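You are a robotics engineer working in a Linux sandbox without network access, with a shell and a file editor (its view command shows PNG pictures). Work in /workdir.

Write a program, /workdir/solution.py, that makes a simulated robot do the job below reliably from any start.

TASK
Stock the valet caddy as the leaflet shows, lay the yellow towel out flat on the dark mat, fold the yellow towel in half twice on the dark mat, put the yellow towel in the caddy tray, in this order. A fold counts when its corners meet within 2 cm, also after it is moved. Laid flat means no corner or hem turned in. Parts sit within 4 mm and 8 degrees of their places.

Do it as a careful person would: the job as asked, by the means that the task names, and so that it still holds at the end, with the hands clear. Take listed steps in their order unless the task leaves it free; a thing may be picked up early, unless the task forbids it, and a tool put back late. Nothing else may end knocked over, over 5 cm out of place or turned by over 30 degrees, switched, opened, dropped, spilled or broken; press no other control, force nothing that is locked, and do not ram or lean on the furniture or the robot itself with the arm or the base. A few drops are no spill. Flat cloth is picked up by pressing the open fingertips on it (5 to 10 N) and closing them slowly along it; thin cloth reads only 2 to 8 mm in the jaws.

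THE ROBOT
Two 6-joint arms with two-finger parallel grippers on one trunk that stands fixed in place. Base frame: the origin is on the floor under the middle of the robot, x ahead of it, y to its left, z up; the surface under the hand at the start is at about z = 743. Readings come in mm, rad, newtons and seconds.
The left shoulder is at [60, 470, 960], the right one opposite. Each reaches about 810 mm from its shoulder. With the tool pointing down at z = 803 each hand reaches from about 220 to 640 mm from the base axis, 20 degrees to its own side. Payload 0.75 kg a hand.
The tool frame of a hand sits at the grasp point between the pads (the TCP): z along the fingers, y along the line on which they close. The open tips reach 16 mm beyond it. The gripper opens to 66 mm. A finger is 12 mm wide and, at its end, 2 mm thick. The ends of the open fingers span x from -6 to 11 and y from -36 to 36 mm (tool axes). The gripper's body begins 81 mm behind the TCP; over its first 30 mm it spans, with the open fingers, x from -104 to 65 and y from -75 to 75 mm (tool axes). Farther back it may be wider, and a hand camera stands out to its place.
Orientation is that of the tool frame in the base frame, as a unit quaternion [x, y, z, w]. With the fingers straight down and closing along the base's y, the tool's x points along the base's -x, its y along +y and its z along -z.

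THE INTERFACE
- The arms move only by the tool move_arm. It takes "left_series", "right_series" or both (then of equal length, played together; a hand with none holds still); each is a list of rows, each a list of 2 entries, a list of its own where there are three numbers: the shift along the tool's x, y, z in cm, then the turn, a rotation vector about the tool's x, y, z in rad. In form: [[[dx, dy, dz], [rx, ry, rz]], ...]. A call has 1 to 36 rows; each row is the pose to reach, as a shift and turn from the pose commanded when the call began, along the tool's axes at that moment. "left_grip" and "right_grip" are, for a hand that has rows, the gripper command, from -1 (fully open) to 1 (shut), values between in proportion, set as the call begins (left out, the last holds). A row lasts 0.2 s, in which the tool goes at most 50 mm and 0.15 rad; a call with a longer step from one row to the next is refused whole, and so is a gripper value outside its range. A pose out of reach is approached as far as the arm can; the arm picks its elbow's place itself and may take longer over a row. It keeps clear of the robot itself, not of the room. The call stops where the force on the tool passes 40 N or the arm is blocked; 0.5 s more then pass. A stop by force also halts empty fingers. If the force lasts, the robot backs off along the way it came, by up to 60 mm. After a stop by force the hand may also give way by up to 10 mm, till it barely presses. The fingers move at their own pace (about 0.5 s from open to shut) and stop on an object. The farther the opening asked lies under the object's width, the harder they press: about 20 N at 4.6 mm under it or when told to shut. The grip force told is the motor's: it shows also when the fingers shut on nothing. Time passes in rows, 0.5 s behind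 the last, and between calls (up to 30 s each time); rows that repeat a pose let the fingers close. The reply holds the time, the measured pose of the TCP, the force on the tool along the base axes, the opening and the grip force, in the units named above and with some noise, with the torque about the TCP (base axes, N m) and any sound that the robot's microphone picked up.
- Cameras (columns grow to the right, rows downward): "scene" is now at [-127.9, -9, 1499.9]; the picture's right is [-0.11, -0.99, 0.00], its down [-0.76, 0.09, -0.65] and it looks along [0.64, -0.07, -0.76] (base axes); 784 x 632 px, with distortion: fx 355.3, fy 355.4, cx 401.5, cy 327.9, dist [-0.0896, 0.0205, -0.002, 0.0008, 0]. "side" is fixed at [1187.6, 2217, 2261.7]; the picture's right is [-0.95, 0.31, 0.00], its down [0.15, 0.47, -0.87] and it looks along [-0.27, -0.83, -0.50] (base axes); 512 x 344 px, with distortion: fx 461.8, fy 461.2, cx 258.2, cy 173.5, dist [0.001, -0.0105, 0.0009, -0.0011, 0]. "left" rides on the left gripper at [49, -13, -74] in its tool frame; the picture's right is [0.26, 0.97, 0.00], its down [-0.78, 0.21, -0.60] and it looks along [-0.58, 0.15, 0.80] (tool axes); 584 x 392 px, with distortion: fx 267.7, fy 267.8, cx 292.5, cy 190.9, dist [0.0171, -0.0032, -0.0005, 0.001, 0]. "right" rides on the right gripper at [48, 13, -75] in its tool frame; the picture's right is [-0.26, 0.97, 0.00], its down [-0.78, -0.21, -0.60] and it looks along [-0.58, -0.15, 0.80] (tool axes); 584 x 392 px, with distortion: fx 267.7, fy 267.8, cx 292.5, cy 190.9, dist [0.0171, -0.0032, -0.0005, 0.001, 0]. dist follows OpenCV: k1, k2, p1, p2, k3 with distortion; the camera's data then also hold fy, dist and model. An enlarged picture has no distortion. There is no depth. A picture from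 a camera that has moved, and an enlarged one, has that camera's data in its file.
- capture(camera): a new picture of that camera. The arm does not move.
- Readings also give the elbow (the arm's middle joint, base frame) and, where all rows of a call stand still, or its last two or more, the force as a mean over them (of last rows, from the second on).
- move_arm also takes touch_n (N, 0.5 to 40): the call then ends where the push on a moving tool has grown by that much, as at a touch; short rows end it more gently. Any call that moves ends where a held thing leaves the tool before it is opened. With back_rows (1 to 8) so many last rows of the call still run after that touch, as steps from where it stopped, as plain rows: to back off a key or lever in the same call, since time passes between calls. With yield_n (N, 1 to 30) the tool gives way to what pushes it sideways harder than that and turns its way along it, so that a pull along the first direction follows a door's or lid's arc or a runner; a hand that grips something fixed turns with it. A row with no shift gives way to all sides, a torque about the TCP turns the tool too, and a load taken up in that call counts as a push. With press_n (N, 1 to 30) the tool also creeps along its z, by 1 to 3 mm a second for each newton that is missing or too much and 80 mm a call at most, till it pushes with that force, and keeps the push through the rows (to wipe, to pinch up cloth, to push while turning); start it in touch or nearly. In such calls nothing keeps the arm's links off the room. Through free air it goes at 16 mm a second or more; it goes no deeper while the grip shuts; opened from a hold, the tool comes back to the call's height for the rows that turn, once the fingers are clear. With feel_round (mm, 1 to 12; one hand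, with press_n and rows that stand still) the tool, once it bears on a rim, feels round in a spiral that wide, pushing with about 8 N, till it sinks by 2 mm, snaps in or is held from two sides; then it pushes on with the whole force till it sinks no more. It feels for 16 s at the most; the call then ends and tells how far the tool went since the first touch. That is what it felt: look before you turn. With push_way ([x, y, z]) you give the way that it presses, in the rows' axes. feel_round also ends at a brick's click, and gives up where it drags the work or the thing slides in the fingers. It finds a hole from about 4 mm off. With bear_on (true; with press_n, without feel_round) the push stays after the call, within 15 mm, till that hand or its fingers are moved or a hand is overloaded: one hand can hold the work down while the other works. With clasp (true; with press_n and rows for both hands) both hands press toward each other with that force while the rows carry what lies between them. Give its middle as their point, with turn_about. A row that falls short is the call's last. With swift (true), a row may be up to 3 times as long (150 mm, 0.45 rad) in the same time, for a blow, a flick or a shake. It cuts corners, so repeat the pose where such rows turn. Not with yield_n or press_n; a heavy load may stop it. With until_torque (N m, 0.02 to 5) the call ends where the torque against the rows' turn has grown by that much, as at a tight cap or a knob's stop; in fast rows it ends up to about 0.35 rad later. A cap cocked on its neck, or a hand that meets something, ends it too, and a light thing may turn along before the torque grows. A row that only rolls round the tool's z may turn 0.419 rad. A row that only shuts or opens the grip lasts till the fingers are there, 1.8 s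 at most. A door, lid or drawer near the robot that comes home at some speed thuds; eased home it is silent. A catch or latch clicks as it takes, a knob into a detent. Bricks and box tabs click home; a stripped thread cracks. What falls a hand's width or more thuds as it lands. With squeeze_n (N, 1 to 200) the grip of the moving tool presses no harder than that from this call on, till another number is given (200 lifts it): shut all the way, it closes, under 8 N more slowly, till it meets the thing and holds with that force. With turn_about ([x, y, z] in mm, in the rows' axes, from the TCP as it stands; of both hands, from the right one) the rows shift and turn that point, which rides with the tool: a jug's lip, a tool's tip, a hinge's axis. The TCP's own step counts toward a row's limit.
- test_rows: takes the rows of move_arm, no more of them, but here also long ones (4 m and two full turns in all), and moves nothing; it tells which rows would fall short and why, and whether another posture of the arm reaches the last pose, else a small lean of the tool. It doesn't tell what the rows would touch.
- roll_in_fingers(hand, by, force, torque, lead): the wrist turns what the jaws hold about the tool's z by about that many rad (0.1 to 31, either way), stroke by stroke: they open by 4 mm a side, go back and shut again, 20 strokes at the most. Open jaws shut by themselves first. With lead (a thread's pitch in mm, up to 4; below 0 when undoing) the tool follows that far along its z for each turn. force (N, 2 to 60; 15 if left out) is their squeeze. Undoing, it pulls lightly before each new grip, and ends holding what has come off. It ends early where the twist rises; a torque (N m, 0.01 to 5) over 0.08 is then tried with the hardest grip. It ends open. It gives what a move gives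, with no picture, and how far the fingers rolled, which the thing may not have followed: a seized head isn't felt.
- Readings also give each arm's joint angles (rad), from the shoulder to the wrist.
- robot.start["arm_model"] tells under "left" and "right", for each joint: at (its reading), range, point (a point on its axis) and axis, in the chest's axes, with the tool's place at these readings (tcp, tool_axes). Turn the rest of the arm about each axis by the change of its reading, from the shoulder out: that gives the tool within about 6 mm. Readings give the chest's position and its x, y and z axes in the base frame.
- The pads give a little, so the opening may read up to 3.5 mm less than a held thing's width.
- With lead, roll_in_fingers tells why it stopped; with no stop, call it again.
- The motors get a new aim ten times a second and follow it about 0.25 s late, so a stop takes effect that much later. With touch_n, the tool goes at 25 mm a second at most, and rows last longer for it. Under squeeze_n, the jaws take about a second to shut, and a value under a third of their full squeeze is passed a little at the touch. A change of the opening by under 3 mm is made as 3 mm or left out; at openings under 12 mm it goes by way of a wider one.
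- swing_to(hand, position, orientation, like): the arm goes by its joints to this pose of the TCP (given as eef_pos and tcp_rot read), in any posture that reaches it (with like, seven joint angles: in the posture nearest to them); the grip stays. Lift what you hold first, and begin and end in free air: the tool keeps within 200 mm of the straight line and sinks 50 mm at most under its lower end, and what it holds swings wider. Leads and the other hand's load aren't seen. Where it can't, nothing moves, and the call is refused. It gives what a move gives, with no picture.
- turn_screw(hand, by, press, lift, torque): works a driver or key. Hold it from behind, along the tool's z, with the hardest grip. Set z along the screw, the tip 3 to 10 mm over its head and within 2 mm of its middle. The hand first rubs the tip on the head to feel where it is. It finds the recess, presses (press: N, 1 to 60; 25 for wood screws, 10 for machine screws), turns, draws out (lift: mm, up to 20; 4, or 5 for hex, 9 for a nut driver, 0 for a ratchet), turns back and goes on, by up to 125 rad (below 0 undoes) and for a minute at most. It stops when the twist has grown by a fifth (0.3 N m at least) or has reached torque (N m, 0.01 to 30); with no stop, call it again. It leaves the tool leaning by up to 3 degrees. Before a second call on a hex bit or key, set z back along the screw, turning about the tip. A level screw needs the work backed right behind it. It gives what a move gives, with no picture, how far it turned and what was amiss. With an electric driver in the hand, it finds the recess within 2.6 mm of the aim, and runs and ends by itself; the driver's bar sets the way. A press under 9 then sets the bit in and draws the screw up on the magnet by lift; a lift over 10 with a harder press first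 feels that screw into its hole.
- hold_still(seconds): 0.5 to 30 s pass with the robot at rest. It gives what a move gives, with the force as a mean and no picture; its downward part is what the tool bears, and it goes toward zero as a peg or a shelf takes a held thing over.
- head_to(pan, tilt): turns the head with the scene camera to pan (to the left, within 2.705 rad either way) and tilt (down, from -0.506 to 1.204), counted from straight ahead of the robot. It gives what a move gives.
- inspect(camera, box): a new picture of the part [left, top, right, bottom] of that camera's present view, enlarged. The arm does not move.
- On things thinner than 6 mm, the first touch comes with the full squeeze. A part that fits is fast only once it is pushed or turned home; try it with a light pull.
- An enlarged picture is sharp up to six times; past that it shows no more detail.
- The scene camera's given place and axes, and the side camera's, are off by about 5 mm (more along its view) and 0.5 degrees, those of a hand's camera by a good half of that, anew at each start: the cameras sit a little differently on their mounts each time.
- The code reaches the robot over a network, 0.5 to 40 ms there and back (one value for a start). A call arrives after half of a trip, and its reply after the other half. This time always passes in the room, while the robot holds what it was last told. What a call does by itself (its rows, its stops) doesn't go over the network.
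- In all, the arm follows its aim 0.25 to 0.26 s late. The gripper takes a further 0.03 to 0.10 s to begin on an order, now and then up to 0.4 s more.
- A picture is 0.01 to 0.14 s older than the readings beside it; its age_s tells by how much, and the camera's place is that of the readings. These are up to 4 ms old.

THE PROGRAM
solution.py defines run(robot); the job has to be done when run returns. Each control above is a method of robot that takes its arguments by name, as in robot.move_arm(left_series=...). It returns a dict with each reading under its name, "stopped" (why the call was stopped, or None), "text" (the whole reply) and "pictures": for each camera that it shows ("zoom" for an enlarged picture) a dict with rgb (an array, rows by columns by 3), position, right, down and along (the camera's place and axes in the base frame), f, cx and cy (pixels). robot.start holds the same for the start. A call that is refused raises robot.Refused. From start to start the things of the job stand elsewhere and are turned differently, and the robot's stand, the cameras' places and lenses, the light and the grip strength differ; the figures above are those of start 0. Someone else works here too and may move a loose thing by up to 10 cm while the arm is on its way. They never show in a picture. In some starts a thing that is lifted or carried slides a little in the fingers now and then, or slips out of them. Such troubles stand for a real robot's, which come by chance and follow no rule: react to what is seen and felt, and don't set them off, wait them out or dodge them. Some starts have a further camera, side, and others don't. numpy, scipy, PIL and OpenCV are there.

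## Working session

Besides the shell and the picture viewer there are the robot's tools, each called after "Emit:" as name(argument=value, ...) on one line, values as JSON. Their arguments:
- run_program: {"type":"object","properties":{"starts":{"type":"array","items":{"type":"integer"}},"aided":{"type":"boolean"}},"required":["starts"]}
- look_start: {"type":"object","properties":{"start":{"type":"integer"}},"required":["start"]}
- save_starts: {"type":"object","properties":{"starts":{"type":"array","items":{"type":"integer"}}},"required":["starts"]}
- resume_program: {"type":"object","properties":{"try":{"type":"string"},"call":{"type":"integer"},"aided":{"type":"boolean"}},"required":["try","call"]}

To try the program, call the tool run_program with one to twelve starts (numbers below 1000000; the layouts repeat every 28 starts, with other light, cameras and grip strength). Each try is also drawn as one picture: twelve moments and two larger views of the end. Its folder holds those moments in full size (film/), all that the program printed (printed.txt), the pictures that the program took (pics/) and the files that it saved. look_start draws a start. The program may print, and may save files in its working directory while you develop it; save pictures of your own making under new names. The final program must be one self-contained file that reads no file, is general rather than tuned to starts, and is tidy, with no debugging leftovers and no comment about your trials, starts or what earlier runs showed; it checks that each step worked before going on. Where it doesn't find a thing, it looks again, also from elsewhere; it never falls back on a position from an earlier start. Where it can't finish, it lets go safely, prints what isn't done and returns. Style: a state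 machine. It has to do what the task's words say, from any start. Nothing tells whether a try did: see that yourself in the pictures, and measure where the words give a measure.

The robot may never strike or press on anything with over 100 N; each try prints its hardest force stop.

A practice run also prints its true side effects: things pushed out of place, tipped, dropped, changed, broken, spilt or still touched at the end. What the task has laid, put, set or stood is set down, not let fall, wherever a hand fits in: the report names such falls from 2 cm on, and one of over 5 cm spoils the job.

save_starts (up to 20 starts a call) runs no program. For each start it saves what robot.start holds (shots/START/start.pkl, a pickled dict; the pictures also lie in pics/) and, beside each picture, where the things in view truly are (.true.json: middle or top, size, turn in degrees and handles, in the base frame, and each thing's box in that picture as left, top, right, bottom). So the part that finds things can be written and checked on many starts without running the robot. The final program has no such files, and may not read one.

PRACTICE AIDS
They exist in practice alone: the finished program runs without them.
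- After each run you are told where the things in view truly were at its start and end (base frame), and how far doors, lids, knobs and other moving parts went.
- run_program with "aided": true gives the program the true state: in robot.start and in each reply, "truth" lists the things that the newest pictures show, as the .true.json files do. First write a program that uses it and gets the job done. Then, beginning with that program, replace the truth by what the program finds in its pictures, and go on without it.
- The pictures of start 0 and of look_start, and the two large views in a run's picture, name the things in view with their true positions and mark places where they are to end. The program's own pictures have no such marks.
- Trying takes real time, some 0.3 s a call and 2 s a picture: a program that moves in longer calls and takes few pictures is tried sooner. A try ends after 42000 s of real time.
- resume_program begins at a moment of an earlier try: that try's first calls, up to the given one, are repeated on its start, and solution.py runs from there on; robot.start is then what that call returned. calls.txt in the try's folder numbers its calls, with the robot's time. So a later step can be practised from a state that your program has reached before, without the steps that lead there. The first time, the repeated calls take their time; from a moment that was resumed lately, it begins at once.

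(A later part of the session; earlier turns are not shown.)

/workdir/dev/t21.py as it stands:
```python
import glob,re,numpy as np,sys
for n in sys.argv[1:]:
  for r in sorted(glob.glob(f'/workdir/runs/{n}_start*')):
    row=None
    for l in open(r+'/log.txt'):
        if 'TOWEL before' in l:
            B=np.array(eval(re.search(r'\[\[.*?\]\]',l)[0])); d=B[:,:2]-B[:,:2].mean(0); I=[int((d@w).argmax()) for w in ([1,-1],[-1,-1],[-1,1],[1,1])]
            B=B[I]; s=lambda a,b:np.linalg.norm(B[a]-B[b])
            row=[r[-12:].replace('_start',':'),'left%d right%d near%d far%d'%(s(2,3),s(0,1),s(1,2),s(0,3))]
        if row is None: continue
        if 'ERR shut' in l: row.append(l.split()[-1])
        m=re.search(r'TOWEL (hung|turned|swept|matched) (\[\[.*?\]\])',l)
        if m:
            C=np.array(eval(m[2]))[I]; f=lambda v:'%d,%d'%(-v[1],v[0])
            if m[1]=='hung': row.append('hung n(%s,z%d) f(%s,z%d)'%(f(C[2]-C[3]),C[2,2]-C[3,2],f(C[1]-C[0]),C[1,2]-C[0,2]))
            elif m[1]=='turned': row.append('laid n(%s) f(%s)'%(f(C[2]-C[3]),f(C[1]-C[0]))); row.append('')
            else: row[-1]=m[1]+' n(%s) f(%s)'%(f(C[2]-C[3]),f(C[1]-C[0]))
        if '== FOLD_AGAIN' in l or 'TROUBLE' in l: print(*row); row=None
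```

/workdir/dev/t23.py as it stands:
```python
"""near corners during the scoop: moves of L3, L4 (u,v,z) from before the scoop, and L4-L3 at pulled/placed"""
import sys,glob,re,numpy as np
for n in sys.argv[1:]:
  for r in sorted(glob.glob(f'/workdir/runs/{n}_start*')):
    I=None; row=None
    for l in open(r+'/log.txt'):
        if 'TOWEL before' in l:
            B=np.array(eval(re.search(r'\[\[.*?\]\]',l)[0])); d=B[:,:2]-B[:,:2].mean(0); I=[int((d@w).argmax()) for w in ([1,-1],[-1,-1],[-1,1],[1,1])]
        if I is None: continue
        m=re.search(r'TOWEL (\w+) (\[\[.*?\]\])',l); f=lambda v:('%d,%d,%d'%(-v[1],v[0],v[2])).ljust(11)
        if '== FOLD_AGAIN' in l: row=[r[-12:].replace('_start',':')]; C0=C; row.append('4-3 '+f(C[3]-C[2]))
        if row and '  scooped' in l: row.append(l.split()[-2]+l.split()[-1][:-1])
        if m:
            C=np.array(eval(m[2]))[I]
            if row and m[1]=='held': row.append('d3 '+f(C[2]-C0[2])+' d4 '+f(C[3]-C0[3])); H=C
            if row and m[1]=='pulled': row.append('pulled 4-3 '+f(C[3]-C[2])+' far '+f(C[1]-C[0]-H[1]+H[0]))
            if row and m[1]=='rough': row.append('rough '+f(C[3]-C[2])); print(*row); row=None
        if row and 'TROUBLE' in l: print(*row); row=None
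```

Emit:
run_program(starts=[547,552,556,557,558,559,560,561,562,563,564,565], aided=true)

```text
start 547: the program ran to its end; ended at 818 s after 505 calls; force stops 0; side effects: none; picture: runs/152_start547/film.png
truly, at the start (base frame, mm): valet caddy middle [440.0, -464.0, 760.0], turned 68.0 degrees; glass cleaner bottle middle [493.0, 423.0, 800.0], turned -175.0 degrees; wax bottle middle [258.0, 208.0, 800.0], turned -178.0 degrees; wheel cleaner bottle middle [324.0, 286.0, 800.0], turned -118.0 degrees; touch-up paint stick middle [380.0, 418.0, 782.0], turned 24.0 degrees; lacquer stick middle [352.0, 176.0, 782.0], turned 148.0 degrees; door seal stick middle [249.0, 396.0, 782.0], turned -96.0 degrees; lock oil stick middle [246.0, 268.0, 782.0], turned 90.0 degrees; yellow towel middle [501.0, 288.0, 758.0], its own corners [[481.0, 318.0, 742.0], [577.0, 223.0, 762.0], [555.0, 215.0, 769.0], [373.0, 364.0, 741.0]], 31% lying open; dark mat top [435.0, -60.0, 743.0], turned -90.0 degrees; caddy tray top [494.0, -486.0, 744.0], turned 68.0 degrees
truly, at the end (base frame, mm): valet caddy middle [440.0, -464.0, 760.0], turned 68.0 degrees; glass cleaner bottle middle [297.0, -480.0, 808.0], turned 107.0 degrees; wax bottle middle [322.0, -417.0, 808.0], turned 142.0 degrees; wheel cleaner bottle middle [347.0, -352.0, 808.0], turned 52.0 degrees; touch-up paint stick middle [348.0, -509.0, 790.0], turned 17.0 degrees; lacquer stick middle [368.0, -461.0, 790.0], turned -143.0 degrees; door seal stick middle [387.0, -415.0, 790.0], turned -95.0 degrees; lock oil stick middle [405.0, -366.0, 790.0], turned -162.0 degrees; yellow towel middle [414.0, 18.0, 758.0], its own corners [[540.0, 9.0, 747.0], [433.0, -30.0,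 755.0], [412.0, -41.0, 744.0], [497.0, 28.0, 744.0]], 24% lying open; dark mat top [435.0, -60.0, 743.0], turned -90.0 degrees; caddy tray top [495.0, -486.0, 744.0], turned 68.0 degrees
FOLD_ONCE: the towel slipped out of the fingers

start 552: the program ran to its end; ended at 977 s after 576 calls; force stops 0; side effects: none; picture: runs/152_start552/film.png
truly, at the start (base frame, mm): valet caddy middle [442.0, -457.0, 760.0], turned -96.0 degrees; glass cleaner bottle middle [334.0, 312.0, 800.0], turned -152.0 degrees; wax bottle middle [422.0, 144.0, 800.0], turned -100.0 degrees; wheel cleaner bottle middle [424.0, 393.0, 800.0], turned -161.0 degrees; touch-up paint stick middle [341.0, 148.0, 782.0], turned 133.0 degrees; lacquer stick middle [357.0, 252.0, 782.0], turned 65.0 degrees; door seal stick middle [359.0, 421.0, 782.0], turned -88.0 degrees; lock oil stick middle [314.0, 201.0, 782.0], turned -76.0 degrees; yellow towel middle [632.0, 224.0, 761.0], its own corners [[600.0, 220.0, 742.0], [721.0, 210.0, 750.0], [721.0, 235.0, 778.0], [493.0, 199.0, 741.0]], 24% lying open; dark mat top [485.0, -110.0, 743.0], turned -90.0 degrees; caddy tray top [383.0, -451.0, 744.0], turned -96.0 degrees
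truly, at the end (base frame, mm): valet caddy middle [442.0, -457.0, 760.0], turned -96.0 degrees; glass cleaner bottle middle [575.0, -402.0, 808.0], turned 49.0 degrees; wax bottle middle [569.0, -470.0, 808.0], turned 179.0 degrees; wheel cleaner bottle middle [563.0, -536.0, 808.0], turned 142.0 degrees; touch-up paint stick middle [518.0, -388.0, 790.0], turned 48.0 degrees; lacquer stick middle [385.0, 201.0, 753.0], turned 32.0 degrees; door seal stick middle [508.0, -490.0, 790.0], turned 121.0 degrees; lock oil stick middle [502.0, -539.0, 790.0], turned -153.0 degrees; yellow towel middle [632.0, 224.0, 761.0], its own corners [[600.0, 220.0, 742.0], [721.0, 210.0, 750.0], [721.0, 235.0, 778.0], [493.0, 199.0, 741.0]], 24% lying open; dark mat top [485.0, -110.0, 743.0], turned -90.0 degrees; caddy tray top [383.0, -451.0, 744.0], turned -96.0 degrees
HAND_OVER: the left hand does not reach [ 684. -172.  743.]
HAND_OVER: the lacquer stick is not where it was
SEAT_PART: the lacquer stick is not where it was
SEAT_PART: the lacquer stick is not where it was
SEAT_PART: the lacquer stick is not where it was
SEAT_PART: the lacquer stick is not where it was
SEAT_PART: the lacquer stick is not where it was
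SEAT_PART: the lacquer stick is not where it was
Not done: stock the caddy; lay the towel out flat; fold it twice; put it in the tray

start 556: the program ran to its end; ended at 1098 s after 692 calls; force stops 0; side effects: none; picture: runs/152_start556/film.png
truly, at the start (base frame, mm): valet caddy middle [471.0, -518.0, 760.0], turned -72.0 degrees; glass cleaner bottle middle [307.0, 288.0, 800.0], turned -118.0 degrees; wax bottle middle [401.0, 147.0, 800.0], turned -83.0 degrees; wheel cleaner bottle middle [386.0, 245.0, 800.0], turned -98.0 degrees; touch-up paint stick middle [372.0, 318.0, 782.0], turned -20.0 degrees; lacquer stick middle [301.0, 156.0, 782.0], turned 11.0 degrees; door seal stick middle [318.0, 346.0, 782.0], turned 81.0 degrees; lock oil stick middle [413.0, 392.0, 782.0], turned -115.0 degrees; yellow towel middle [612.0, 221.0, 757.0], its own corners [[591.0, 235.0, 741.0], [705.0, 181.0, 765.0], [676.0, 187.0, 782.0], [463.0, 279.0, 741.0]], 32% lying open; dark mat top [485.0, -110.0, 743.0], turned -90.0 degrees; caddy tray top [414.0, -536.0, 744.0], turned -72.0 degrees
truly, at the end (base frame, mm): valet caddy middle [471.0, -518.0, 760.0], turned -72.0 degrees; glass cleaner bottle middle [571.0, -415.0, 808.0], turned 35.0 degrees; wax bottle middle [592.0, -480.0, 808.0], turned -179.0 degrees; wheel cleaner bottle middle [612.0, -544.0, 808.0], turned 105.0 degrees; touch-up paint stick middle [512.0, -424.0, 790.0], turned -171.0 degrees; lacquer stick middle [527.0, -472.0, 790.0], turned -44.0 degrees; door seal stick middle [543.0, -522.0, 790.0], turned 29.0 degrees; lock oil stick middle [558.0, -570.0, 790.0], turned -162.0 degrees; yellow towel middle [396.0, -534.0, 749.0], its own corners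 [[301.0, -503.0, 764.0], [302.0, -495.0, 745.0], [300.0, -500.0, 746.0], [302.0, -505.0, 760.0]], 25% lying open; dark mat top [485.0, -110.0, 743.0], turned -90.0 degrees; caddy tray top [414.0, -536.0, 744.0], turned -72.0 degrees

start 557: the program ran to its end; ended at 1022 s after 680 calls; force stops 0; side effects: none; picture: runs/152_start557/film.png
truly, at the start (base frame, mm): valet caddy middle [513.0, -365.0, 760.0], turned -12.0 degrees; glass cleaner bottle middle [269.0, 479.0, 800.0], turned -76.0 degrees; wax bottle middle [342.0, 296.0, 800.0], turned -97.0 degrees; wheel cleaner bottle middle [330.0, 376.0, 800.0], turned -14.0 degrees; touch-up paint stick middle [415.0, 500.0, 782.0], turned -47.0 degrees; lacquer stick middle [256.0, 340.0, 782.0], turned -54.0 degrees; door seal stick middle [331.0, 453.0, 782.0], turned 34.0 degrees; lock oil stick middle [273.0, 421.0, 782.0], turned -161.0 degrees; yellow towel middle [552.0, 447.0, 755.0], its own corners [[557.0, 467.0, 741.0], [617.0, 397.0, 741.0], [540.0, 395.0, 753.0], [470.0, 579.0, 741.0]], 29% lying open; dark mat top [435.0, 40.0, 743.0], turned -90.0 degrees; caddy tray top [501.0, -423.0, 744.0], turned -12.0 degrees
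truly, at the end (base frame, mm): valet caddy middle [513.0, -365.0, 760.0], turned -12.0 degrees; glass cleaner bottle middle [471.0, -227.0, 808.0], turned -130.0 degrees; wax bottle middle [539.0, -241.0, 808.0], turned 67.0 degrees; wheel cleaner bottle middle [606.0, -254.0, 808.0], turned -85.0 degrees; touch-up paint stick middle [452.0, -284.0, 790.0], turned -146.0 degrees; lacquer stick middle [502.0, -294.0, 790.0], turned -27.0 degrees; door seal stick middle [551.0, -303.0, 790.0], turned -10.0 degrees; lock oil stick middle [601.0, -314.0, 790.0], turned 108.0 degrees; yellow towel middle [442.0, -71.0, 747.0], its own corners [[291.0, -146.0, 744.0], [580.0, -111.0, 744.0], [610.0, -122.0, 744.0], [300.0, -154.0, 744.0]], 48% lying open; dark mat top [435.0, 40.0, 743.0], turned -90.0 degrees; caddy tray top [501.0, -423.0, 744.0], turned -12.0 degrees; valet leaflet middle [797.0, -66.0, 873.0], turned -84.0 degrees
MATCH_ONCE: the towel's edges are not to be seen

start 558: the program ran to its end; ended at 814 s after 456 calls; force stops 0; side effects: none; picture: runs/152_start558/film.png
truly, at the start (base frame, mm): valet caddy middle [473.0, -358.0, 760.0], turned 165.0 degrees; glass cleaner bottle middle [329.0, 406.0, 800.0], turned 3.0 degrees; wax bottle middle [313.0, 321.0, 800.0], turned 36.0 degrees; wheel cleaner bottle middle [304.0, 541.0, 800.0], turned 96.0 degrees; touch-up paint stick middle [255.0, 408.0, 782.0], turned -81.0 degrees; lacquer stick middle [251.0, 464.0, 782.0], turned 26.0 degrees; door seal stick middle [321.0, 463.0, 782.0], turned -54.0 degrees; lock oil stick middle [413.0, 531.0, 782.0], turned 33.0 degrees; yellow towel middle [555.0, 375.0, 757.0], its own corners [[531.0, 384.0, 741.0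], [648.0, 295.0, 741.0], [616.0, 340.0, 767.0], [416.0, 425.0, 742.0]], 29% lying open; dark mat top [435.0, 40.0, 743.0], turned -90.0 degrees; caddy tray top [489.0, -301.0, 744.0], turned 165.0 degrees
truly, at the end (base frame, mm): valet caddy middle [473.0, -358.0, 760.0], turned 165.0 degrees; glass cleaner bottle middle [505.0, -499.0, 808.0], turned -108.0 degrees; wax bottle middle [439.0, -480.0, 808.0], turned -129.0 degrees; wheel cleaner bottle middle [374.0, -463.0, 808.0], turned -91.0 degrees; touch-up paint stick middle [299.0, -8.0, 756.0], turned 26.0 degrees; lacquer stick middle [251.0, 464.0, 782.0], turned 26.0 degrees; door seal stick middle [321.0, 463.0, 782.0], turned -54.0 degrees; lock oil stick middle [413.0, 531.0, 782.0], turned 33.0 degrees; yellow towel middle [555.0, 375.0, 757.0], its own corners [[531.0, 384.0, 741.0], [648.0, 295.0, 741.0], [616.0, 340.0, 767.0], [416.0, 425.0, 742.0]], 29% lying open; dark mat top [435.0, 40.0, 743.0], turned -90.0 degrees; caddy tray top [489.0, -301.0, 744.0], turned 165.0 degrees
SEAT_PART: the touch-up paint stick is not where it was
SEAT_PART: the right hand does not reach [206. -22. 740.]
HAND_OVER: the touch-up paint stick is not where it was
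FIND_PARTS: not all parts are to be seen
FIND_PARTS: not all parts are to be seen
FIND_PARTS: not all parts are to be seen
FIND_PARTS: not all parts are to be seen
FIND_PARTS: not all parts are to be seen
FIND_PARTS: not all parts are to be seen
Not done: stock the caddy; lay the towel out flat; fold it twice; put it in the tray

start 559: the program ran to its end; ended at 1193 s after 790 calls; force stops 0; side effects: none; picture: runs/152_start559/film.png
truly, at the start (base frame, mm): valet caddy middle [501.0, -549.0, 760.0], turned 26.0 degrees; glass cleaner bottle middle [344.0, 392.0, 800.0], turned 85.0 degrees; wax bottle middle [251.0, 396.0, 800.0], turned -32.0 degrees; wheel cleaner bottle middle [316.0, 271.0, 800.0], turned -111.0 degrees; touch-up paint stick middle [402.0, 379.0, 782.0], turned 38.0 degrees; lacquer stick middle [308.0, 162.0, 782.0], turned 7.0 degrees; door seal stick middle [389.0, 140.0, 782.0], turned 107.0 degrees; lock oil stick middle [245.0, 214.0, 782.0], turned 172.0 degrees; yellow towel middle [501.0, 238.0, 758.0], its own corners [[481.0, 268.0, 742.0], [577.0, 173.0, 762.0], [555.0, 165.0, 769.0], [373.0, 314.0, 741.0]], 31% lying open; dark mat top [435.0, -110.0, 743.0], turned -90.0 degrees; caddy tray top [527.0, -602.0, 744.0], turned 26.0 degrees
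truly, at the end (base frame, mm): valet caddy middle [501.0, -549.0, 760.0], turned 26.0 degrees; glass cleaner bottle middle [385.0, -465.0, 808.0], turned -26.0 degrees; wax bottle middle [444.0, -435.0, 808.0], turned -133.0 degrees; wheel cleaner bottle middle [506.0, -406.0, 808.0], turned 10.0 degrees; touch-up paint stick middle [401.0, -521.0, 790.0], turned -1.0 degrees; lacquer stick middle [448.0, -499.0, 790.0], turned 50.0 degrees; door seal stick middle [494.0, -477.0, 790.0], turned -65.0 degrees; lock oil stick middle [539.0, -454.0, 790.0], turned 96.0 degrees; yellow towel middle [523.0, -598.0, 752.0], its own corners [[421.0, -570.0, 750.0], [441.0, -572.0, 745.0], [421.0, -557.0, 745.0], [423.0, -549.0, 745.0]], 25% lying open; dark mat top [435.0, -110.0, 743.0], turned -90.0 degrees; caddy tray top [527.0, -602.0, 744.0], turned 26.0 degrees
CHECK_TRAY: the towel's corners do not meet in the tray
CHECK_TRAY: the towel's corners do not meet in the tray
CHECK_TRAY: the towel's corners do not meet in the tray

start 560: the program ran to its end; ended at 757 s after 466 calls; force stops 0; side effects: none; picture: runs/152_start560/film.png
truly, at the start (base frame, mm): valet caddy middle [484.0, -532.0, 760.0], turned 27.0 degrees; glass cleaner bottle middle [378.0, 299.0, 800.0], turned 156.0 degrees; wax bottle middle [512.0, 391.0, 800.0], turned -160.0 degrees; wheel cleaner bottle middle [388.0, 218.0, 800.0], turned -94.0 degrees; touch-up paint stick middle [352.0, 128.0, 782.0], turned 45.0 degrees; lacquer stick middle [385.0, 359.0, 782.0], turned -57.0 degrees; door seal stick middle [309.0, 306.0, 782.0], turned 166.0 degrees; lock oil stick middle [405.0, 160.0, 782.0], turned -21.0 degrees; yellow towel middle [598.0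, 225.0, 760.0], its own corners [[612.0, 260.0, 741.0], [672.0, 174.0, 741.0], [700.0, 210.0, 757.0], [453.0, 243.0, 741.0]], 25% lying open; dark mat top [485.0, -110.0, 743.0], turned -90.0 degrees; caddy tray top [511.0, -585.0, 744.0], turned 27.0 degrees
truly, at the end (base frame, mm): valet caddy middle [484.0, -532.0, 760.0], turned 27.0 degrees; glass cleaner bottle middle [365.0, -451.0, 808.0], turned -3.0 degrees; wax bottle middle [427.0, -419.0, 808.0], turned 95.0 degrees; wheel cleaner bottle middle [485.0, -388.0, 808.0], turned -62.0 degrees; touch-up paint stick middle [385.0, -505.0, 790.0], turned 31.0 degrees; lacquer stick middle [430.0, -484.0, 790.0], turned 121.0 degrees; door seal stick middle [476.0, -460.0, 790.0], turned 164.0 degrees; lock oil stick middle [521.0, -435.0, 790.0], turned 24.0 degrees; yellow towel middle [442.0, -49.0, 747.0], its own corners [[563.0, 6.0, 744.0], [612.0, -182.0, 744.0], [302.0, -214.0, 744.0], [291.0, 73.0, 744.0]], 78% lying open; dark mat top [485.0, -110.0, 743.0], turned -90.0 degrees; caddy tray top [511.0, -585.0, 744.0], turned 27.0 degrees; valet leaflet middle [838.0, -311.0, 873.0], turned -81.0 degrees

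start 561: the program ran to its end; ended at 1098 s after 700 calls; force stops 0; side effects: none; picture: runs/152_start561/film.png
truly, at the start (base frame, mm): valet caddy middle [439.0, -522.0, 760.0], turned 40.0 degrees; glass cleaner bottle middle [367.0, 435.0, 800.0], turned 121.0 degrees; wax bottle middle [318.0, 204.0, 800.0], turned -105.0 degrees; wheel cleaner bottle middle [328.0, 309.0, 800.0], turned -101.0 degrees; touch-up paint stick middle [248.0, 214.0, 782.0], turned -25.0 degrees; lacquer stick middle [327.0, 373.0, 782.0], turned 0.0 degrees; door seal stick middle [234.0, 355.0, 782.0], turned 169.0 degrees; lock oil stick middle [272.0, 308.0, 782.0], turned 165.0 degrees; yellow towel middle [555.0, 270.0, 762.0], its own corners [[553.0, 299.0, 741.0], [642.0, 264.0, 749.0], [637.0, 253.0, 774.0], [411.0, 285.0, 743.0]], 24% lying open; dark mat top [435.0, -60.0, 743.0], turned -90.0 degrees; caddy tray top [477.0, -567.0, 744.0], turned 40.0 degrees
truly, at the end (base frame, mm): valet caddy middle [439.0, -522.0, 760.0], turned 40.0 degrees; glass cleaner bottle middle [305.0, -468.0, 808.0], turned -13.0 degrees; wax bottle middle [358.0, -425.0, 808.0], turned -176.0 degrees; wheel cleaner bottle middle [410.0, -380.0, 808.0], turned 62.0 degrees; touch-up paint stick middle [337.0, -519.0, 790.0], turned 51.0 degrees; lacquer stick middle [376.0, -487.0, 790.0], turned -159.0 degrees; door seal stick middle [415.0, -453.0, 790.0], turned 178.0 degrees; lock oil stick middle [455.0, -421.0, 790.0], turned -103.0 degrees; yellow towel middle [471.0, -564.0, 750.0], its own corners [[457.0, -673.0, 758.0], [461.0, -657.0, 745.0], [458.0, -666.0, 746.0], [447.0, -670.0, 745.0]], 25% lying open; dark mat top [435.0, -60.0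, 743.0], turned -90.0 degrees; caddy tray top [477.0, -567.0, 744.0], turned 40.0 degrees

start 562: the program ran to its end; ended at 1085 s after 653 calls; force stops 0; side effects: none; picture: runs/152_start562/film.png
truly, at the start (base frame, mm): valet caddy middle [498.0, -536.0, 760.0], turned -1.0 degrees; glass cleaner bottle middle [447.0, 351.0, 800.0], turned -83.0 degrees; wax bottle middle [304.0, 390.0, 800.0], turned -60.0 degrees; wheel cleaner bottle middle [385.0, 222.0, 800.0], turned -67.0 degrees; touch-up paint stick middle [368.0, 289.0, 782.0], turned -71.0 degrees; lacquer stick middle [422.0, 135.0, 782.0], turned 79.0 degrees; door seal stick middle [315.0, 327.0, 782.0], turned -91.0 degrees; lock oil stick middle [297.0, 192.0, 782.0], turned -91.0 degrees; yellow towel middle [597.0, 261.0, 761.0], its own corners [[603.0, 282.0, 745.0], [673.0, 209.0, 753.0], [617.0, 219.0, 775.0], [480.0, 362.0, 741.0]], 27% lying open; dark mat top [485.0, -110.0, 743.0], turned -90.0 degrees; caddy tray top [496.0, -595.0, 744.0], turned -1.0 degrees
truly, at the end (base frame, mm): valet caddy middle [498.0, -536.0, 760.0], turned -1.0 degrees; glass cleaner bottle middle [431.0, -408.0, 808.0], turned -180.0 degrees; wax bottle middle [499.0, -410.0, 808.0], turned -128.0 degrees; wheel cleaner bottle middle [569.0, -411.0, 808.0], turned 3.0 degrees; touch-up paint stick middle [422.0, -466.0, 790.0], turned -119.0 degrees; lacquer stick middle [474.0, -468.0, 790.0], turned 89.0 degrees; door seal stick middle [524.0, -468.0, 790.0], turned -95.0 degrees; lock oil stick middle [575.0, -470.0, 790.0], turned -68.0 degrees; yellow towel middle [473.0, -76.0, 748.0], its own corners [[313.0, -152.0, 744.0], [620.0, -107.0, 744.0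], [619.0, -100.0, 744.0], [331.0, -161.0, 744.0]], 46% lying open; dark mat top [485.0, -110.0, 743.0], turned -90.0 degrees; caddy tray top [496.0, -595.0, 744.0], turned -1.0 degrees
MATCH_ONCE: the towel's edges are not to be seen
MATCH_ONCE: the towel's edges are not to be seen
MATCH_ONCE: the towel's edges are not to be seen

start 563: the program ran to its end; ended at 739 s after 484 calls; force stops 0; side effects: none; picture: runs/152_start563/film.png
truly, at the start (base frame, mm): valet caddy middle [388.0, -419.0, 760.0], turned -96.0 degrees; glass cleaner bottle middle [223.0, 265.0, 800.0], turned 141.0 degrees; wax bottle middle [310.0, 257.0, 800.0], turned -130.0 degrees; wheel cleaner bottle middle [218.0, 481.0, 800.0], turned -55.0 degrees; touch-up paint stick middle [288.0, 331.0, 782.0], turned -143.0 degrees; lacquer stick middle [192.0, 346.0, 782.0], turned 170.0 degrees; door seal stick middle [320.0, 520.0, 782.0], turned -83.0 degrees; lock oil stick middle [383.0, 431.0, 782.0], turned 105.0 degrees; yellow towel middle [491.0, 307.0, 760.0], its own corners [[504.0, 342.0, 741.0], [582.0, 278.0, 774.0], [580.0, 320.0, 769.0], [343.0, 269.0, 742.0]], 28% lying open; dark mat top [385.0, -10.0, 743.0], turned -90.0 degrees; caddy tray top [329.0, -413.0, 744.0], turned -96.0 degrees
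truly, at the end (base frame, mm): valet caddy middle [388.0, -419.0, 760.0], turned -96.0 degrees; glass cleaner bottle middle [521.0, -364.0, 808.0], turned 40.0 degrees; wax bottle middle [514.0, -431.0, 808.0], turned 161.0 degrees; wheel cleaner bottle middle [508.0, -499.0, 808.0], turned -122.0 degrees; touch-up paint stick middle [463.0, -350.0, 790.0], turned 108.0 degrees; lacquer stick middle [459.0, -400.0, 790.0], turned 67.0 degrees; door seal stick middle [454.0, -451.0, 790.0], turned 135.0 degrees; lock oil stick middle [447.0, -502.0, 790.0], turned -20.0 degrees; yellow towel middle [316.0, 229.0, 752.0], its own corners [[274.0, 65.0, 752.0], [353.0, 184.0, 746.0], [250.0, 241.0, 741.0], [387.0, 126.0, 745.0]], 38% lying open; dark mat top [385.0, -10.0, 743.0], turned -90.0 degrees; caddy tray top [329.0, -413.0, 744.0], turned -96.0 degrees
TAKE_SECOND: the fingers did not catch the towel
DOUBLE: the towel is not where it was laid

start 564: the program ran to its end; ended at 1129 s after 735 calls; force stops 0; side effects: none; picture: runs/152_start564/film.png
truly, at the start (base frame, mm): valet caddy middle [420.0, -564.0, 760.0], turned -47.0 degrees; glass cleaner bottle middle [329.0, 307.0, 800.0], turned -85.0 degrees; wax bottle middle [303.0, 135.0, 800.0], turned -50.0 degrees; wheel cleaner bottle middle [309.0, 224.0, 800.0], turned -102.0 degrees; touch-up paint stick middle [435.0, 355.0, 782.0], turned 176.0 degrees; lacquer stick middle [310.0, 398.0, 782.0], turned 10.0 degrees; door seal stick middle [240.0, 232.0, 782.0], turned -13.0 degrees; lock oil stick middle [396.0, 410.0, 782.0], turned -148.0 degrees; yellow towel middle [501.0, 238.0, 758.0], its own corners [[481.0, 268.0, 742.0], [577.0, 173.0, 762.0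], [555.0, 165.0, 769.0], [373.0, 314.0, 741.0]], 31% lying open; dark mat top [435.0, -110.0, 743.0], turned -90.0 degrees; caddy tray top [377.0, -605.0, 744.0], turned -47.0 degrees
truly, at the end (base frame, mm): valet caddy middle [420.0, -564.0, 760.0], turned -47.0 degrees; glass cleaner bottle middle [466.0, -428.0, 808.0], turned 165.0 degrees; wax bottle middle [513.0, -477.0, 808.0], turned 138.0 degrees; wheel cleaner bottle middle [559.0, -528.0, 808.0], turned -162.0 degrees; touch-up paint stick middle [418.0, -461.0, 790.0], turned 104.0 degrees; lacquer stick middle [453.0, -500.0, 790.0], turned -61.0 degrees; door seal stick middle [487.0, -536.0, 790.0], turned -16.0 degrees; lock oil stick middle [522.0, -573.0, 790.0], turned -173.0 degrees; yellow towel middle [379.0, -600.0, 750.0], its own corners [[270.0, -593.0, 760.0], [280.0, -590.0, 745.0], [277.0, -599.0, 746.0], [271.0, -591.0, 748.0]], 25% lying open; dark mat top [435.0, -110.0, 743.0], turned -90.0 degrees; caddy tray top [377.0, -605.0, 744.0], turned -47.0 degrees
CHECK_STOCK: the touch-up paint stick does not stand in its hole

start 565: the program ran to its end; ended at 1200 s after 716 calls; force stops 0; side effects: none; picture: runs/152_start565/film.png
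truly, at the start (base frame, mm): valet caddy middle [531.0, -583.0, 760.0], turned -31.0 degrees; glass cleaner bottle middle [467.0, 308.0, 800.0], turned -119.0 degrees; wax bottle middle [324.0, 342.0, 800.0], turned -11.0 degrees; wheel cleaner bottle middle [360.0, 181.0, 800.0], turned 109.0 degrees; touch-up paint stick middle [394.0, 265.0, 782.0], turned -8.0 degrees; lacquer stick middle [330.0, 115.0, 782.0], turned 87.0 degrees; door seal stick middle [343.0, 266.0, 782.0], turned 169.0 degrees; lock oil stick middle [389.0, 118.0, 782.0], turned 159.0 degrees; yellow towel middle [602.0, 248.0, 759.0], its own corners [[578.0, 275.0, 741.0], [691.0, 199.0, 759.0], [647.0, 211.0, 779.0], [491.0, 319.0, 748.0]], 28% lying open; dark mat top [485.0, -160.0, 743.0], turned -90.0 degrees; caddy tray top [501.0, -634.0, 744.0], turned -31.0 degrees
truly, at the end (base frame, mm): valet caddy middle [531.0, -583.0, 760.0], turned -31.0 degrees; glass cleaner bottle middle [537.0, -439.0, 808.0], turned 135.0 degrees; wax bottle middle [595.0, -472.0, 808.0], turned -109.0 degrees; wheel cleaner bottle middle [655.0, -508.0, 808.0], turned 174.0 degrees; touch-up paint stick middle [500.0, -486.0, 790.0], turned -86.0 degrees; lacquer stick middle [544.0, -512.0, 790.0], turned 48.0 degrees; door seal stick middle [587.0, -537.0, 790.0], turned 112.0 degrees; lock oil stick middle [632.0, -563.0, 790.0], turned 147.0 degrees; yellow towel middle [437.0, -125.0, 744.0], its own corners [[592.0, 28.0, 748.0], [589.0, -287.0, 744.0], [316.0, -275.0, 759.0], [325.0, 27.0, 749.0]], 92% lying open; dark mat top [485.0, -160.0, 743.0], turned -90.0 degrees; caddy tray top [501.0, -634.0, 744.0], turned -31.0 degrees; valet leaflet middle [856.0, -301.0, 873.0], turned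 -90.0 degrees
CHECK_STOCK: the touch-up paint stick does not stand in its hole
FIND_PARTS: not all parts are to be seen
FIND_PARTS: not all parts are to be seen
```

```bash
cd /workdir; grep -n "gains\|parts \|white\|TROUBLE\|carry at" runs/152_start552/log.txt | cut -c1-250 | head -26; echo; awk '/black seen/{f=1} f{print; n++} n>42{exit}' runs/152_start558/log.txt | grep -v SAVED | cut -c1-200; sed -n 60,128p src/50_handling.py; sed -n 176,261p src/50_handling.py
```

```text
3:[36 62s 80r] gains left [1.0,1.0,1.0]
4:[36 62s 80r] gains right [1.0,1.05,1.07]
14:[52 86s 114r] parts [blue,[342.4,314.4],0.55] [orange,[438.4,188.4],0.26] [red,[429.4,395.4],0.67] [black,[348.4,149.4],0.70] [green,[363.4,419.4],0.74] [purple,[324.4,203.4],0.40] [white,[363.4,251.4],0.35]
15:[60 95s 127r] parts [blue,[342.4,311.4],0.58] [orange,[429.4,146.4],0.74] [red,[429.4,392.4],0.55] [black,[348.4,149.4],0.74] [green,[363.4,422.4],0.72] [purple,[324.4,203.4],0.45] [white,[363.4,251.4],0.35]
16:[69 111s 149r] parts [blue,[342.4,311.4],0.58] [orange,[429.4,146.4],0.74] [red,[429.4,392.4],0.55] [black,[348.4,149.4],0.74] [green,[363.4,422.4],0.72] [purple,[324.4,203.4],0.45] [white,[684.4,-171.6],0.45]
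29:[78 132s 169r]   carry at 773.00
44:[97 161s 203r]   carry at 810.00
68:[123 196s 250r]   carry at 848.00
82:[142 227s 290r]   carry at 900.00
105:[167 265s 341r]   carry at 848.00
120:[187 299s 384r]   carry at 900.00
144:[213 336s 433r]   carry at 773.00
158:[232 363s 464r]   carry at 900.00
182:[260 401s 510r]   carry at 773.00
196:[278 426s 540r]   carry at 900.00
217:[301 457s 582r] TROUBLE the left hand does not reach [ 684. -172.  743.]
224:[314 474s 601r] parts [green,[363.4,407.4],0.43] [white,[363.4,254.4],0.34]
225:[323 490s 619r] parts [green,[363.4,407.4],0.41] [white,[363.4,254.4],0.37]
226:[332 504s 634r] parts [green,[363.4,407.4],0.41] [white,[363.4,254.4],0.37]
232:[335 512s 642r] white seen 0.29 [-9.0,3.0] None
233:[335 512s 642r] TROUBLE the lacquer stick is not where it was
240:[348 532s 665r] parts [green,[363.4,416.4],0.65] [white,[363.4,254.4],0.43]
241:[357 553s 686r] parts [green,[363.4,419.4],0.65] [white,[363.4,254.4],0.22]
242:[366 575s 708r] parts [green,[363.4,419.4],0.65] [white,[588.4,-546.6],0.50]
254:[374 587s 721r]   carry at 773.00
268:[393 614s 754r]   carry at 870.00

[185 296s 378r] black seen 0.79 [3.0,0.0] [2.42,2.08,0.0]
[186 298s 379r]   settle [0.92,-0.81] -0.81 0.69
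[187 300s 382r]   settle [0.66,0.85] 1.40 2.74
[188 302s 383r]   shut 23.80 [1.3,0.9,66.1] [-3.5,0.4,-1000.0]
[190 303s 386r]   held [-0.86,-1.55,-0.16,0.53] 0 0.63
[190 303s 386r]   grip gap 45.50 pitch 0.00 roll -0.00
[190 303s 386r]   carry at 773.00
[192 304s 389r]   held [0.36,-0.46,0.13,0.06] 0 0.65
[195 309s 396r]   held [0.98,3.29,0.04,2.87] 30 0.23
[197 313s 401r]   set [-2.0,0.4,-5.6] [0.4,0.7,1.4]
[201 317s 404r] == SEAT_PART
[202 320s 408r]   grip gap 25.44 pitch 0.00 roll -1.95
[202 320s 408r]   grip gap 44.00 pitch 0.00 roll -0.00
[204 324s 412r] black seen 0.22 [3.0,-36.0] None
[204 324s 412r] TROUBLE the touch-up paint stick is not where it was
[204 324s 412r] == FIND_CADDY
[206 328s 417r] caddy 0.56 [472.3,-363.5]
[208 330s 420r] caddy contrast 0.42
[209 334s 424r] == FIND_PARTS
[217 342s 434r] parts [black,[422.2,506.5],0.10] [green,[323.2,461.5],0.76] [purple,[416.2,527.5],0.78] [white,[254.2,461.5],0.73]
[225 356s 449r] parts [black,[206.2,62.5],0.17] [green,[323.2,461.5],0.75] [purple,[416.2,527.5],0.76] [white,[254.2,461.5],0.72]
[234 371s 466r] parts [black,[206.2,-21.5],0.30] [green,[323.2,461.5],0.75] [purple,[416.2,527.5],0.76] [white,[254.2,461.5],0.72]
[234 371s 466r] == NEXT_PART
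[234 371s 466r] == SEAT_PART
[234 371s 467r]   grip gap 25.43 pitch 0.00 roll -1.95
[255 371s 471r] TROUBLE the right hand does not reach [206. -22. 740.]
[255 371s 471r] == FIND_CADDY
[257 375s 473r] caddy 0.61 [472.8,-360.6]
[259 378s 476r] caddy contrast 0.44
[260 382s 479r] == FIND_PARTS
[268 394s 493r] parts [black,[209.2,428.5],0.35] [green,[323.2,461.5],0.76] [purple,[413.2,527.5],0.81] [white,[254.2,461.5],0.62]
[276 404s 506r] parts [black,[209.2,428.5],0.35] [green,[323.2,458.5],0.76] [purple,[416.2,530.5],0.77] [white,[254.2,461.5],0.61]
[285 420s 525r] parts [black,[209.2,428.5],0.35] [green,[323.2,458.5],0.76] [purple,[416.2,530.5],0.77] [white,[254.2,461.5],0.61]
[285 420s 525r] == NEXT_PART
[285 420s 525r] == HAND_OVER
def ranked_grips(arm, loads, foot, standing):
    """Pairs of load and tool place for a part standing on this foot, the best first."""
    found = []
    for load, roll in itertools.product(loads, np.arange(-2.6, 2.61, 0.13)):
        place = load.place(foot, arm.azimuth(foot) + roll)
        gap = clearance(place, load.opening, standing)
        found.append((min(gap, 8) + 0.3 * min(gap, 25) - 20 * abs(load.pitch) - 0.7 * abs(roll), load, place))
    spare = at(10 * heading(arm.azimuth(foot)), 50.0)
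    for _, load, place in sorted(found, key=lambda entry: -entry[0]):
        if arm.reaches(place, place.shifted(spare)):
            yield load, place


def best_grip(rig, arm, loads, foot, standing):
    for load, place in itertools.islice(ranked_grips(arm, loads, foot, standing), 0, 200, 2):
        if foot[0] > DECK_X + 90 or rig.allows(arm, place.shifted([-4.0, 0.0, 0.0])):
            trace('  grip gap', clearance(place, load.opening, standing), 'pitch', load.pitch, 'roll', place.yaw - arm.azimuth(foot))  # dev
            return load, place
    raise Trouble(f"the {arm.name} hand does not reach {np.round(foot)}")


def grips(part):
    return [Load.planned(part, pitch) for pitch in (0.0, 0.12, -0.12, 0.25, -0.25, 0.4, -0.4)]


def measure_held(view, tool, load, play):
    """The load as the hand's picture shows it, however far it has slid along its axis and
    within some play across it; None if the part's edges do not show."""
    def changed(values, slide):
        foot = load.foot - (slide + values[3]) * load.axis + [values[0], values[2], 0.0]
        return replace(load, foot=foot, pitch=load.pitch + (values[0] - values[1]) / load.shape.height)

    def edges(moved):
        return part_edges(load.shape, tool.world(moved.foot), tool.axes @ moved.axis, view.origin)

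    spans = [play, 2.5, play / 3, 3.5]
    fits = [(*fit_edges(view, lambda values: edges(changed(values, slide)), spans, load.part.colour), slide)
            for slide in (0, 6, -6, 12, 18, 24, 30, 36)]
    values, contrast, slide = max(fits, key=lambda fit: fit[1] * (1 - 0.005 * abs(fit[2])))
    trace('  held', values, slide, contrast)  # dev
    return replace(changed(values, slide), pitch=load.pitch) if contrast > 0.2 else None


def felt_load(arm):
    """The load as the fingers' opening tells it: as it was, slid down to its cap, or gone."""
    load, shape = arm.load, arm.load.shape
    if abs(arm.width - 2 * shape.radius) < 7:
        return load
    if abs(arm.width - 2 * shape.top_radius) < 6:
        slide = max(shape.height - shape.cap + load.foot @ load.axis, 0.0)
        return replace(load, foot=load.foot - slide * load.axis)
    return None


def feel_load(arm):
    arm.load = felt_load(arm)
    if arm.load is None:
        raise Trouble("a part is not in the fingers")


def check_load(rig, arm, play=1.2):
    """Makes sure that the part is still in the fingers, and takes in how it sits there."""
    feel_load(arm)
    view = rig.look(arm)
    keep('held', view, tool=arm.place, load=(arm.load.foot, arm.load.pitch, arm.load.shape.height), part=arm.load.part.name)  # dev
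    if abs(arm.load.pitch) < 0.6:       # a hand that leans more sees too little of it
        arm.load = measure_held(view, arm.place, arm.load, play) or arm.load
    return view



def raise_lying(rig, arm, part, place, foot, way):
    """Takes a bottle that lies along a way and lifts it clear of the others, with the hand upright."""
    rig.travel(arm, place.at_height(HOVER_Z), height=HOVER_Z + 60, opening=FULL_OPENING)
    grasp(rig, arm, part, place, foot, at(way, 0.0))
    upright = arm.within_reach(Place(at(place.point, TRAVEL_Z), place.yaw))
    rig.go({arm: [place.at_height(HOVER_Z), upright]}, speed=100)
    feel_load(arm)


def carry(rig, arm, foot, yaw, standing, lowest=BENCH_Z + 25):
    """Brings the held part's foot to a point, as low as the standing parts allow."""
    load, here = arm.load, arm.place
    start = here.world(load.foot)
    shares = np.linspace(0, 1, 40)
    track = start + shares[:, None] * (foot - start)
    level = max(lowest, start[2], foot[2])
    for level in np.arange(level, BENCH_Z + 165, 15):
        places = [load.place(at(point, level), here.yaw + share * (yaw - here.yaw))
                  for point, share in zip(track, shares)]
        if (all(clearance(place, arm.width, standing) > 25 for place in places)
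                and np.all(track[:, 0] > DECK_X + load.shape.radius + 20)
                and all(level > other[2] + shape.height + 22
                        or length(track[:, :2] - other[:2]).min() > shape.radius + load.shape.radius + 25
                        for shape, other in standing)):
            break
    lifted, over = (arm.within_reach(load.place(at(end, level), turn)) for end, turn in ((start, here.yaw), (foot, yaw)))
    trace('  carry at', level)  # dev
    for leg, (goal, speed) in enumerate([(lifted, 100), (lifted, 100), (over, 180), (load.place(foot, yaw), 80)]):
        goal = goal.shifted(goal.axes @ (load.foot - arm.load.foot))
        if length(goal.point - arm.place.point) > 6:
            stopped = rig.move({arm: goal}, speed=speed, pause=2)
            feel_load(arm)
            if stopped:
                raise Trouble(f"a carry ended early: {stopped}")
        if leg == 0:        # a part that has slid is lifted further before it sets out
            check_load(rig, arm)


def release(rig, arm):
    """Opens a little and draws the fingers straight up off the part."""
    load, arm.load = arm.load, None
    rig.stay([arm], 3, opening=load.opening - 2)
    here = arm.place
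    rise = here.world(load.foot)[2] + load.shape.height + TIP + 15 - here.point[2]
    rig.go({arm: here.shifted(0.4 * rise * UP)}, speed=50)
    rig.go({arm: arm.within_reach(here.shifted(rise * UP))}, speed=100)
    rig.go({arm: arm.within_reach(here.at_height(HOVER_Z + 30))})


def set_down(rig, arm, spot, standing):
    """Stands the held part on a spot and lets go; returns its foot."""
    yaw = best_grip(rig, arm, [arm.load], spot, standing)[1].yaw
    carry(rig, arm, spot + 30 * UP, yaw, standing)
    check_load(rig, arm)
    rig.go({arm: arm.load.place(spot + 10 * UP, yaw)}, speed=50, pause=1)
    for _ in range(3):
        rig.move({arm: arm.load.place(spot - 3 * UP, yaw)}, touch_n=12, pause=2)
        foot = arm.place.world(arm.load.foot)
        trace('  set', foot - spot, arm.force)  # dev
        if foot[2] < spot[2] + 3:
            break
    release(rig, arm)
    return at(foot, spot[2])


def sink_into(rig, arm, hole, yaw):
    """Lowers the held part into a hole; tells whether it went in and down to the bottom."""
    load, rim = arm.load, at(hole, BLOCK_Z)
    for height in (12, 6):
        rig.go({arm: load.place(rim + height * UP, yaw)}, speed=40, pause=3)
    rig.settle(arm, load.place(rim + 6 * UP, yaw), load.foot, within=0.8, tries=4)
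    here = arm.place
    stopped = rig.move({arm: here.shifted(rim - 9 * UP - here.world(load.foot))}, touch_n=14, pause=2)
    trace('  enter', bool(stopped), arm.place.world(load.foot) - rim, arm.force)  # dev
    if arm.place.world(load.foot)[2] > BLOCK_Z - 4.5:
        return False
    for _ in range(3):
        stopped = rig.move({arm: load.place(at(hole, HOLE_Z), yaw)}, touch_n=14, pause=2)
        trace('  sink', bool(stopped), arm.place.world(load.foot) - rim, arm.force)  # dev
        if arm.place.world(load.foot)[2] < HOLE_Z + 6:
            break
    return arm.place.world(load.foot)[2] < HOLE_Z + 14
```

```bash
cd /workdir/dev; python3 sq.py 152 | cut -c1-400; python3 t3.py 152 | cut -c1-250; python3 t21.py 152; python3 t23.py 152; python3 t7.py 152 | grep "tray\|tidied"; grep -h "edges are not" -B7 ../runs/152_start557/log.txt ../runs/152_start562/log.txt | grep -v down | cut -c1-200
```

```text
547 D O 476:99 F1 !of the fingers 1531r
552 !684. -172. 743.] !where it was !where it was !where it was !where it was !where it was !where it was !where it was 1156r
556 D O 477:98 F1 MATCH_ONCE F2 SMOOTH CHECK_FOLDS ST MATCH_AGAIN C DONE 2367r
557 D O 468:99 STROKE 494:98 F1 MATCH_ONCE !to be seen MATCH_ONCE 2040r
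558 !where it was ![206. -22. 740.] !where it was !to be seen !to be seen !to be seen !to be seen !to be seen !to be seen 942r
559 D O 462:96 STRETCH 493:99 F1 MATCH_ONCE F2 SMOOTH CHECK_FOLDS ST MATCH_AGAIN C !in the tray MATCH_AGAIN C !in the tray MATCH_AGAIN C !in the tray 2606r
560 D O 466:78 1448r
561 D O 464:97 STRETCH 496:100 F1 MATCH_ONCE F2 SMOOTH CHECK_FOLDS ST MATCH_AGAIN C DONE 2313r
562 D O 453:96 STRETCH 479:97 S 520:96 T 568:100 F1 MATCH_ONCE !to be seen MATCH_ONCE !to be seen MATCH_ONCE !to be seen 2111r
563 D !catch the towel D !it was laid 1381r
564 !in its hole D O 529:97 F1 MATCH_ONCE F2 SMOOTH CHECK_FOLDS ST MATCH_AGAIN C DONE 2311r
565 !in its hole !to be seen !to be seen D O 575:95 S 612:98 T 657:92 STRETCH 687:92 STRETCH 716:92 2132r
152_start556 r3.1 l2.0 z3,4=25,25 far(-9,8) >(-6,6) rough 19/22 F2 -4,5 -7,3 -16,3 z8 tray 23/24 tidied 10/20 DONE
152_start559 r1.7 r2.5 l3.9 z3,4=19,20 far(-4,20) >(-4,18) rough 26/26 F2 -3,19 8,-1 -9,0 z9 tray 27/27 tidied 28/29 tray
152_start561 r3.0 l9.5 z3,4=32,7 far(-8,8) >(-3,4) rough 20/26 F2 -3,10 3,9 -1,5 z15 tray 10/15 tidied 19/21 DONE
152_start564 r2.9 l2.4 z3,4=23,9 far(2,9) >(1,8) rough 27/35 F2 1,8 11,-2 9,1 z16 tray 12/17 tidied 10/18 DONE
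152:547 left316 right311 near317 far315 [8.10,7.80]
152:556 left316 right310 near313 far307 [2.00,2.00] hung n(0,-12,z14) f(4,11,z4) laid n(-3,-4) f(6,5) swept n(2,9) f(-9,8)
152:557 left314 right310 near316 far301 [8.40,2.20] hung n(8,-11,z20) f(33,-14,z-6) laid n(-14,-16) f(22,11) swept n(-5,-6) f(9,17)
152:559 left313 right311 near318 far317 [2.00,2.00] hung n(29,8,z-19) f(10,14,z4) laid n(52,18) f(0,24) swept n(16,26) f(-4,20)
152:561 left310 right316 near317 far316 [2.00,2.00] hung n(19,1,z7) f(14,15,z6) laid n(20,0) f(5,4) swept n(8,11) f(-8,8)
152:562 left315 right314 near309 far318 [3.00,2.10] hung n(-4,9,z1) f(12,1,z4) laid n(9,18) f(-5,-2) 
152:564 left311 right315 near316 far314 [1.90,1.90] hung n(23,11,z18) f(15,16,z7) laid n(5,10) f(1,8) swept n(-4,12) f(2,9)
152:556 4-3 -2,-9,0     [1.72,-2.41]3.1 [3.85,1.87]2.0 d3 1,20,22     d4 -12,28,22   pulled 4-3 -16,-4,1    far 3,-2,0      rough -13,0,5    
152:559 4-3 -16,-26,-5  [0.31,-3.18]1.7 [0.23,-2.91]2.5 [4.68,-1.63]3.9 d3 6,5,13      d4 4,32,19     pulled 4-3 -18,-3,3    far 0,-2,1      rough -20,0,5    
152:561 4-3 -8,-11,-10  [1.93,2.6]3.0 [1.26,-0.85]9.5 d3 -2,21,21    d4 -3,23,6     pulled 4-3 -8,-11,-25  far 5,-4,0      rough -5,-16,16  
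152:564 4-3 4,-12,-2    [1.68,-0.95]2.9 [1.19,-3.74]2.4 d3 9,20,20     d4 -2,23,8     pulled 4-3 -6,-13,-12  far -1,-1,0     rough -6,-15,19  
152_start556 tray                     -6,3,0      -14,-6,6    -17,-15,7   23/24
             tidied                   -4,3,1      -10,3,15    -7,3,19     10/21
152_start559 tray                     20,8,0      26,-7,0     2,-1,8      27/27
             tidied                   22,9,0      26,1,2      -1,8,8      28/29
152_start559 tray                     22,9,0      26,1,2      -1,8,8      28/29
             tidied                   22,11,0     28,4,1      5,17,8      28/28
152_start559 tray                     22,11,0     28,4,1      5,17,8      28/28
             tidied                   22,11,0     29,6,0      11,17,5     29/29
152_start561 tray                     7,5,1       10,5,3      8,3,13      11/16
             tidied                   8,5,1       19,1,0      13,9,13     19/21
152_start564 tray                     -5,6,1      6,0,2       4,0,14      12/17
             tidied                   -4,8,1      5,7,3       5,9,15      10/18
[590 923s 1720r]   pressed [318.5,-76.2,746.6] [-5.6,-8.1,12.0]
[591 925s 1728r]   pressed [318.5,-76.2,746.6] [-5.2,-8.7,9.5]
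[593 925s 1730r] SWEEP [0.0] reach [72.7] edge [0.0] L3(66,z2) L4(70,z1)
[595 928s 1744r]   drag [-3.0,-5.9] lead [-6.2,-5.9] [6.5,9.3,9.4]
[598 931s 1754r] TROUBLE the towel's edges are not to be seen
--
[595 1000s 1936r] FOLD turned [310.0,309.0,20.0,5.0,294.0,293.0]
[601 1008s 1946r] measures [471.0,-80.6] 0.04 [0.9,9.8,-7.8,-33.0] rag 21.67 area 0.48
[608 1026s 1974r]   pressed [576.6,-71.6,751.1] [-7.2,-7.3,9.3]
[609 1027s 1986r]   pressed [576.6,-71.6,751.1] [-7.9,-6.5,8.2]
[612 1030s 2002r] TROUBLE the towel's edges are not to be seen
--
[613 1030s 2003r] FOLD turned [310.0,310.0,20.0,6.0,294.0,294.0]
[619 1037s 2012r] measures [471.4,-79.2] 0.06 [-0.1,11.1,-1.6,-35.6] rag 25.39 area 0.48
[625 1049s 2034r]   pressed [575.8,-73.4,751.3] [-3.9,-4.1,9.6]
[626 1051s 2043r]   pressed [575.8,-73.4,751.3] [-4.0,-2.6,9.5]
[629 1054s 2056r] TROUBLE the towel's edges are not to be seen
--
[630 1054s 2057r] FOLD turned [310.0,310.0,20.0,6.0,294.0,294.0]
[636 1061s 2066r] measures [471.5,-78.7] 0.06 [-0.7,9.8,-0.6,-34.6] rag 25.10 area 0.48
[642 1073s 2086r]   pressed [581.4,-68.4,752.5] [-9.4,-6.5,10.4]
[643 1075s 2093r]   pressed [581.4,-68.4,752.5] [-9.0,-7.1,9.5]
[646 1078s 2102r] TROUBLE the towel's edges are not to be seen
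```

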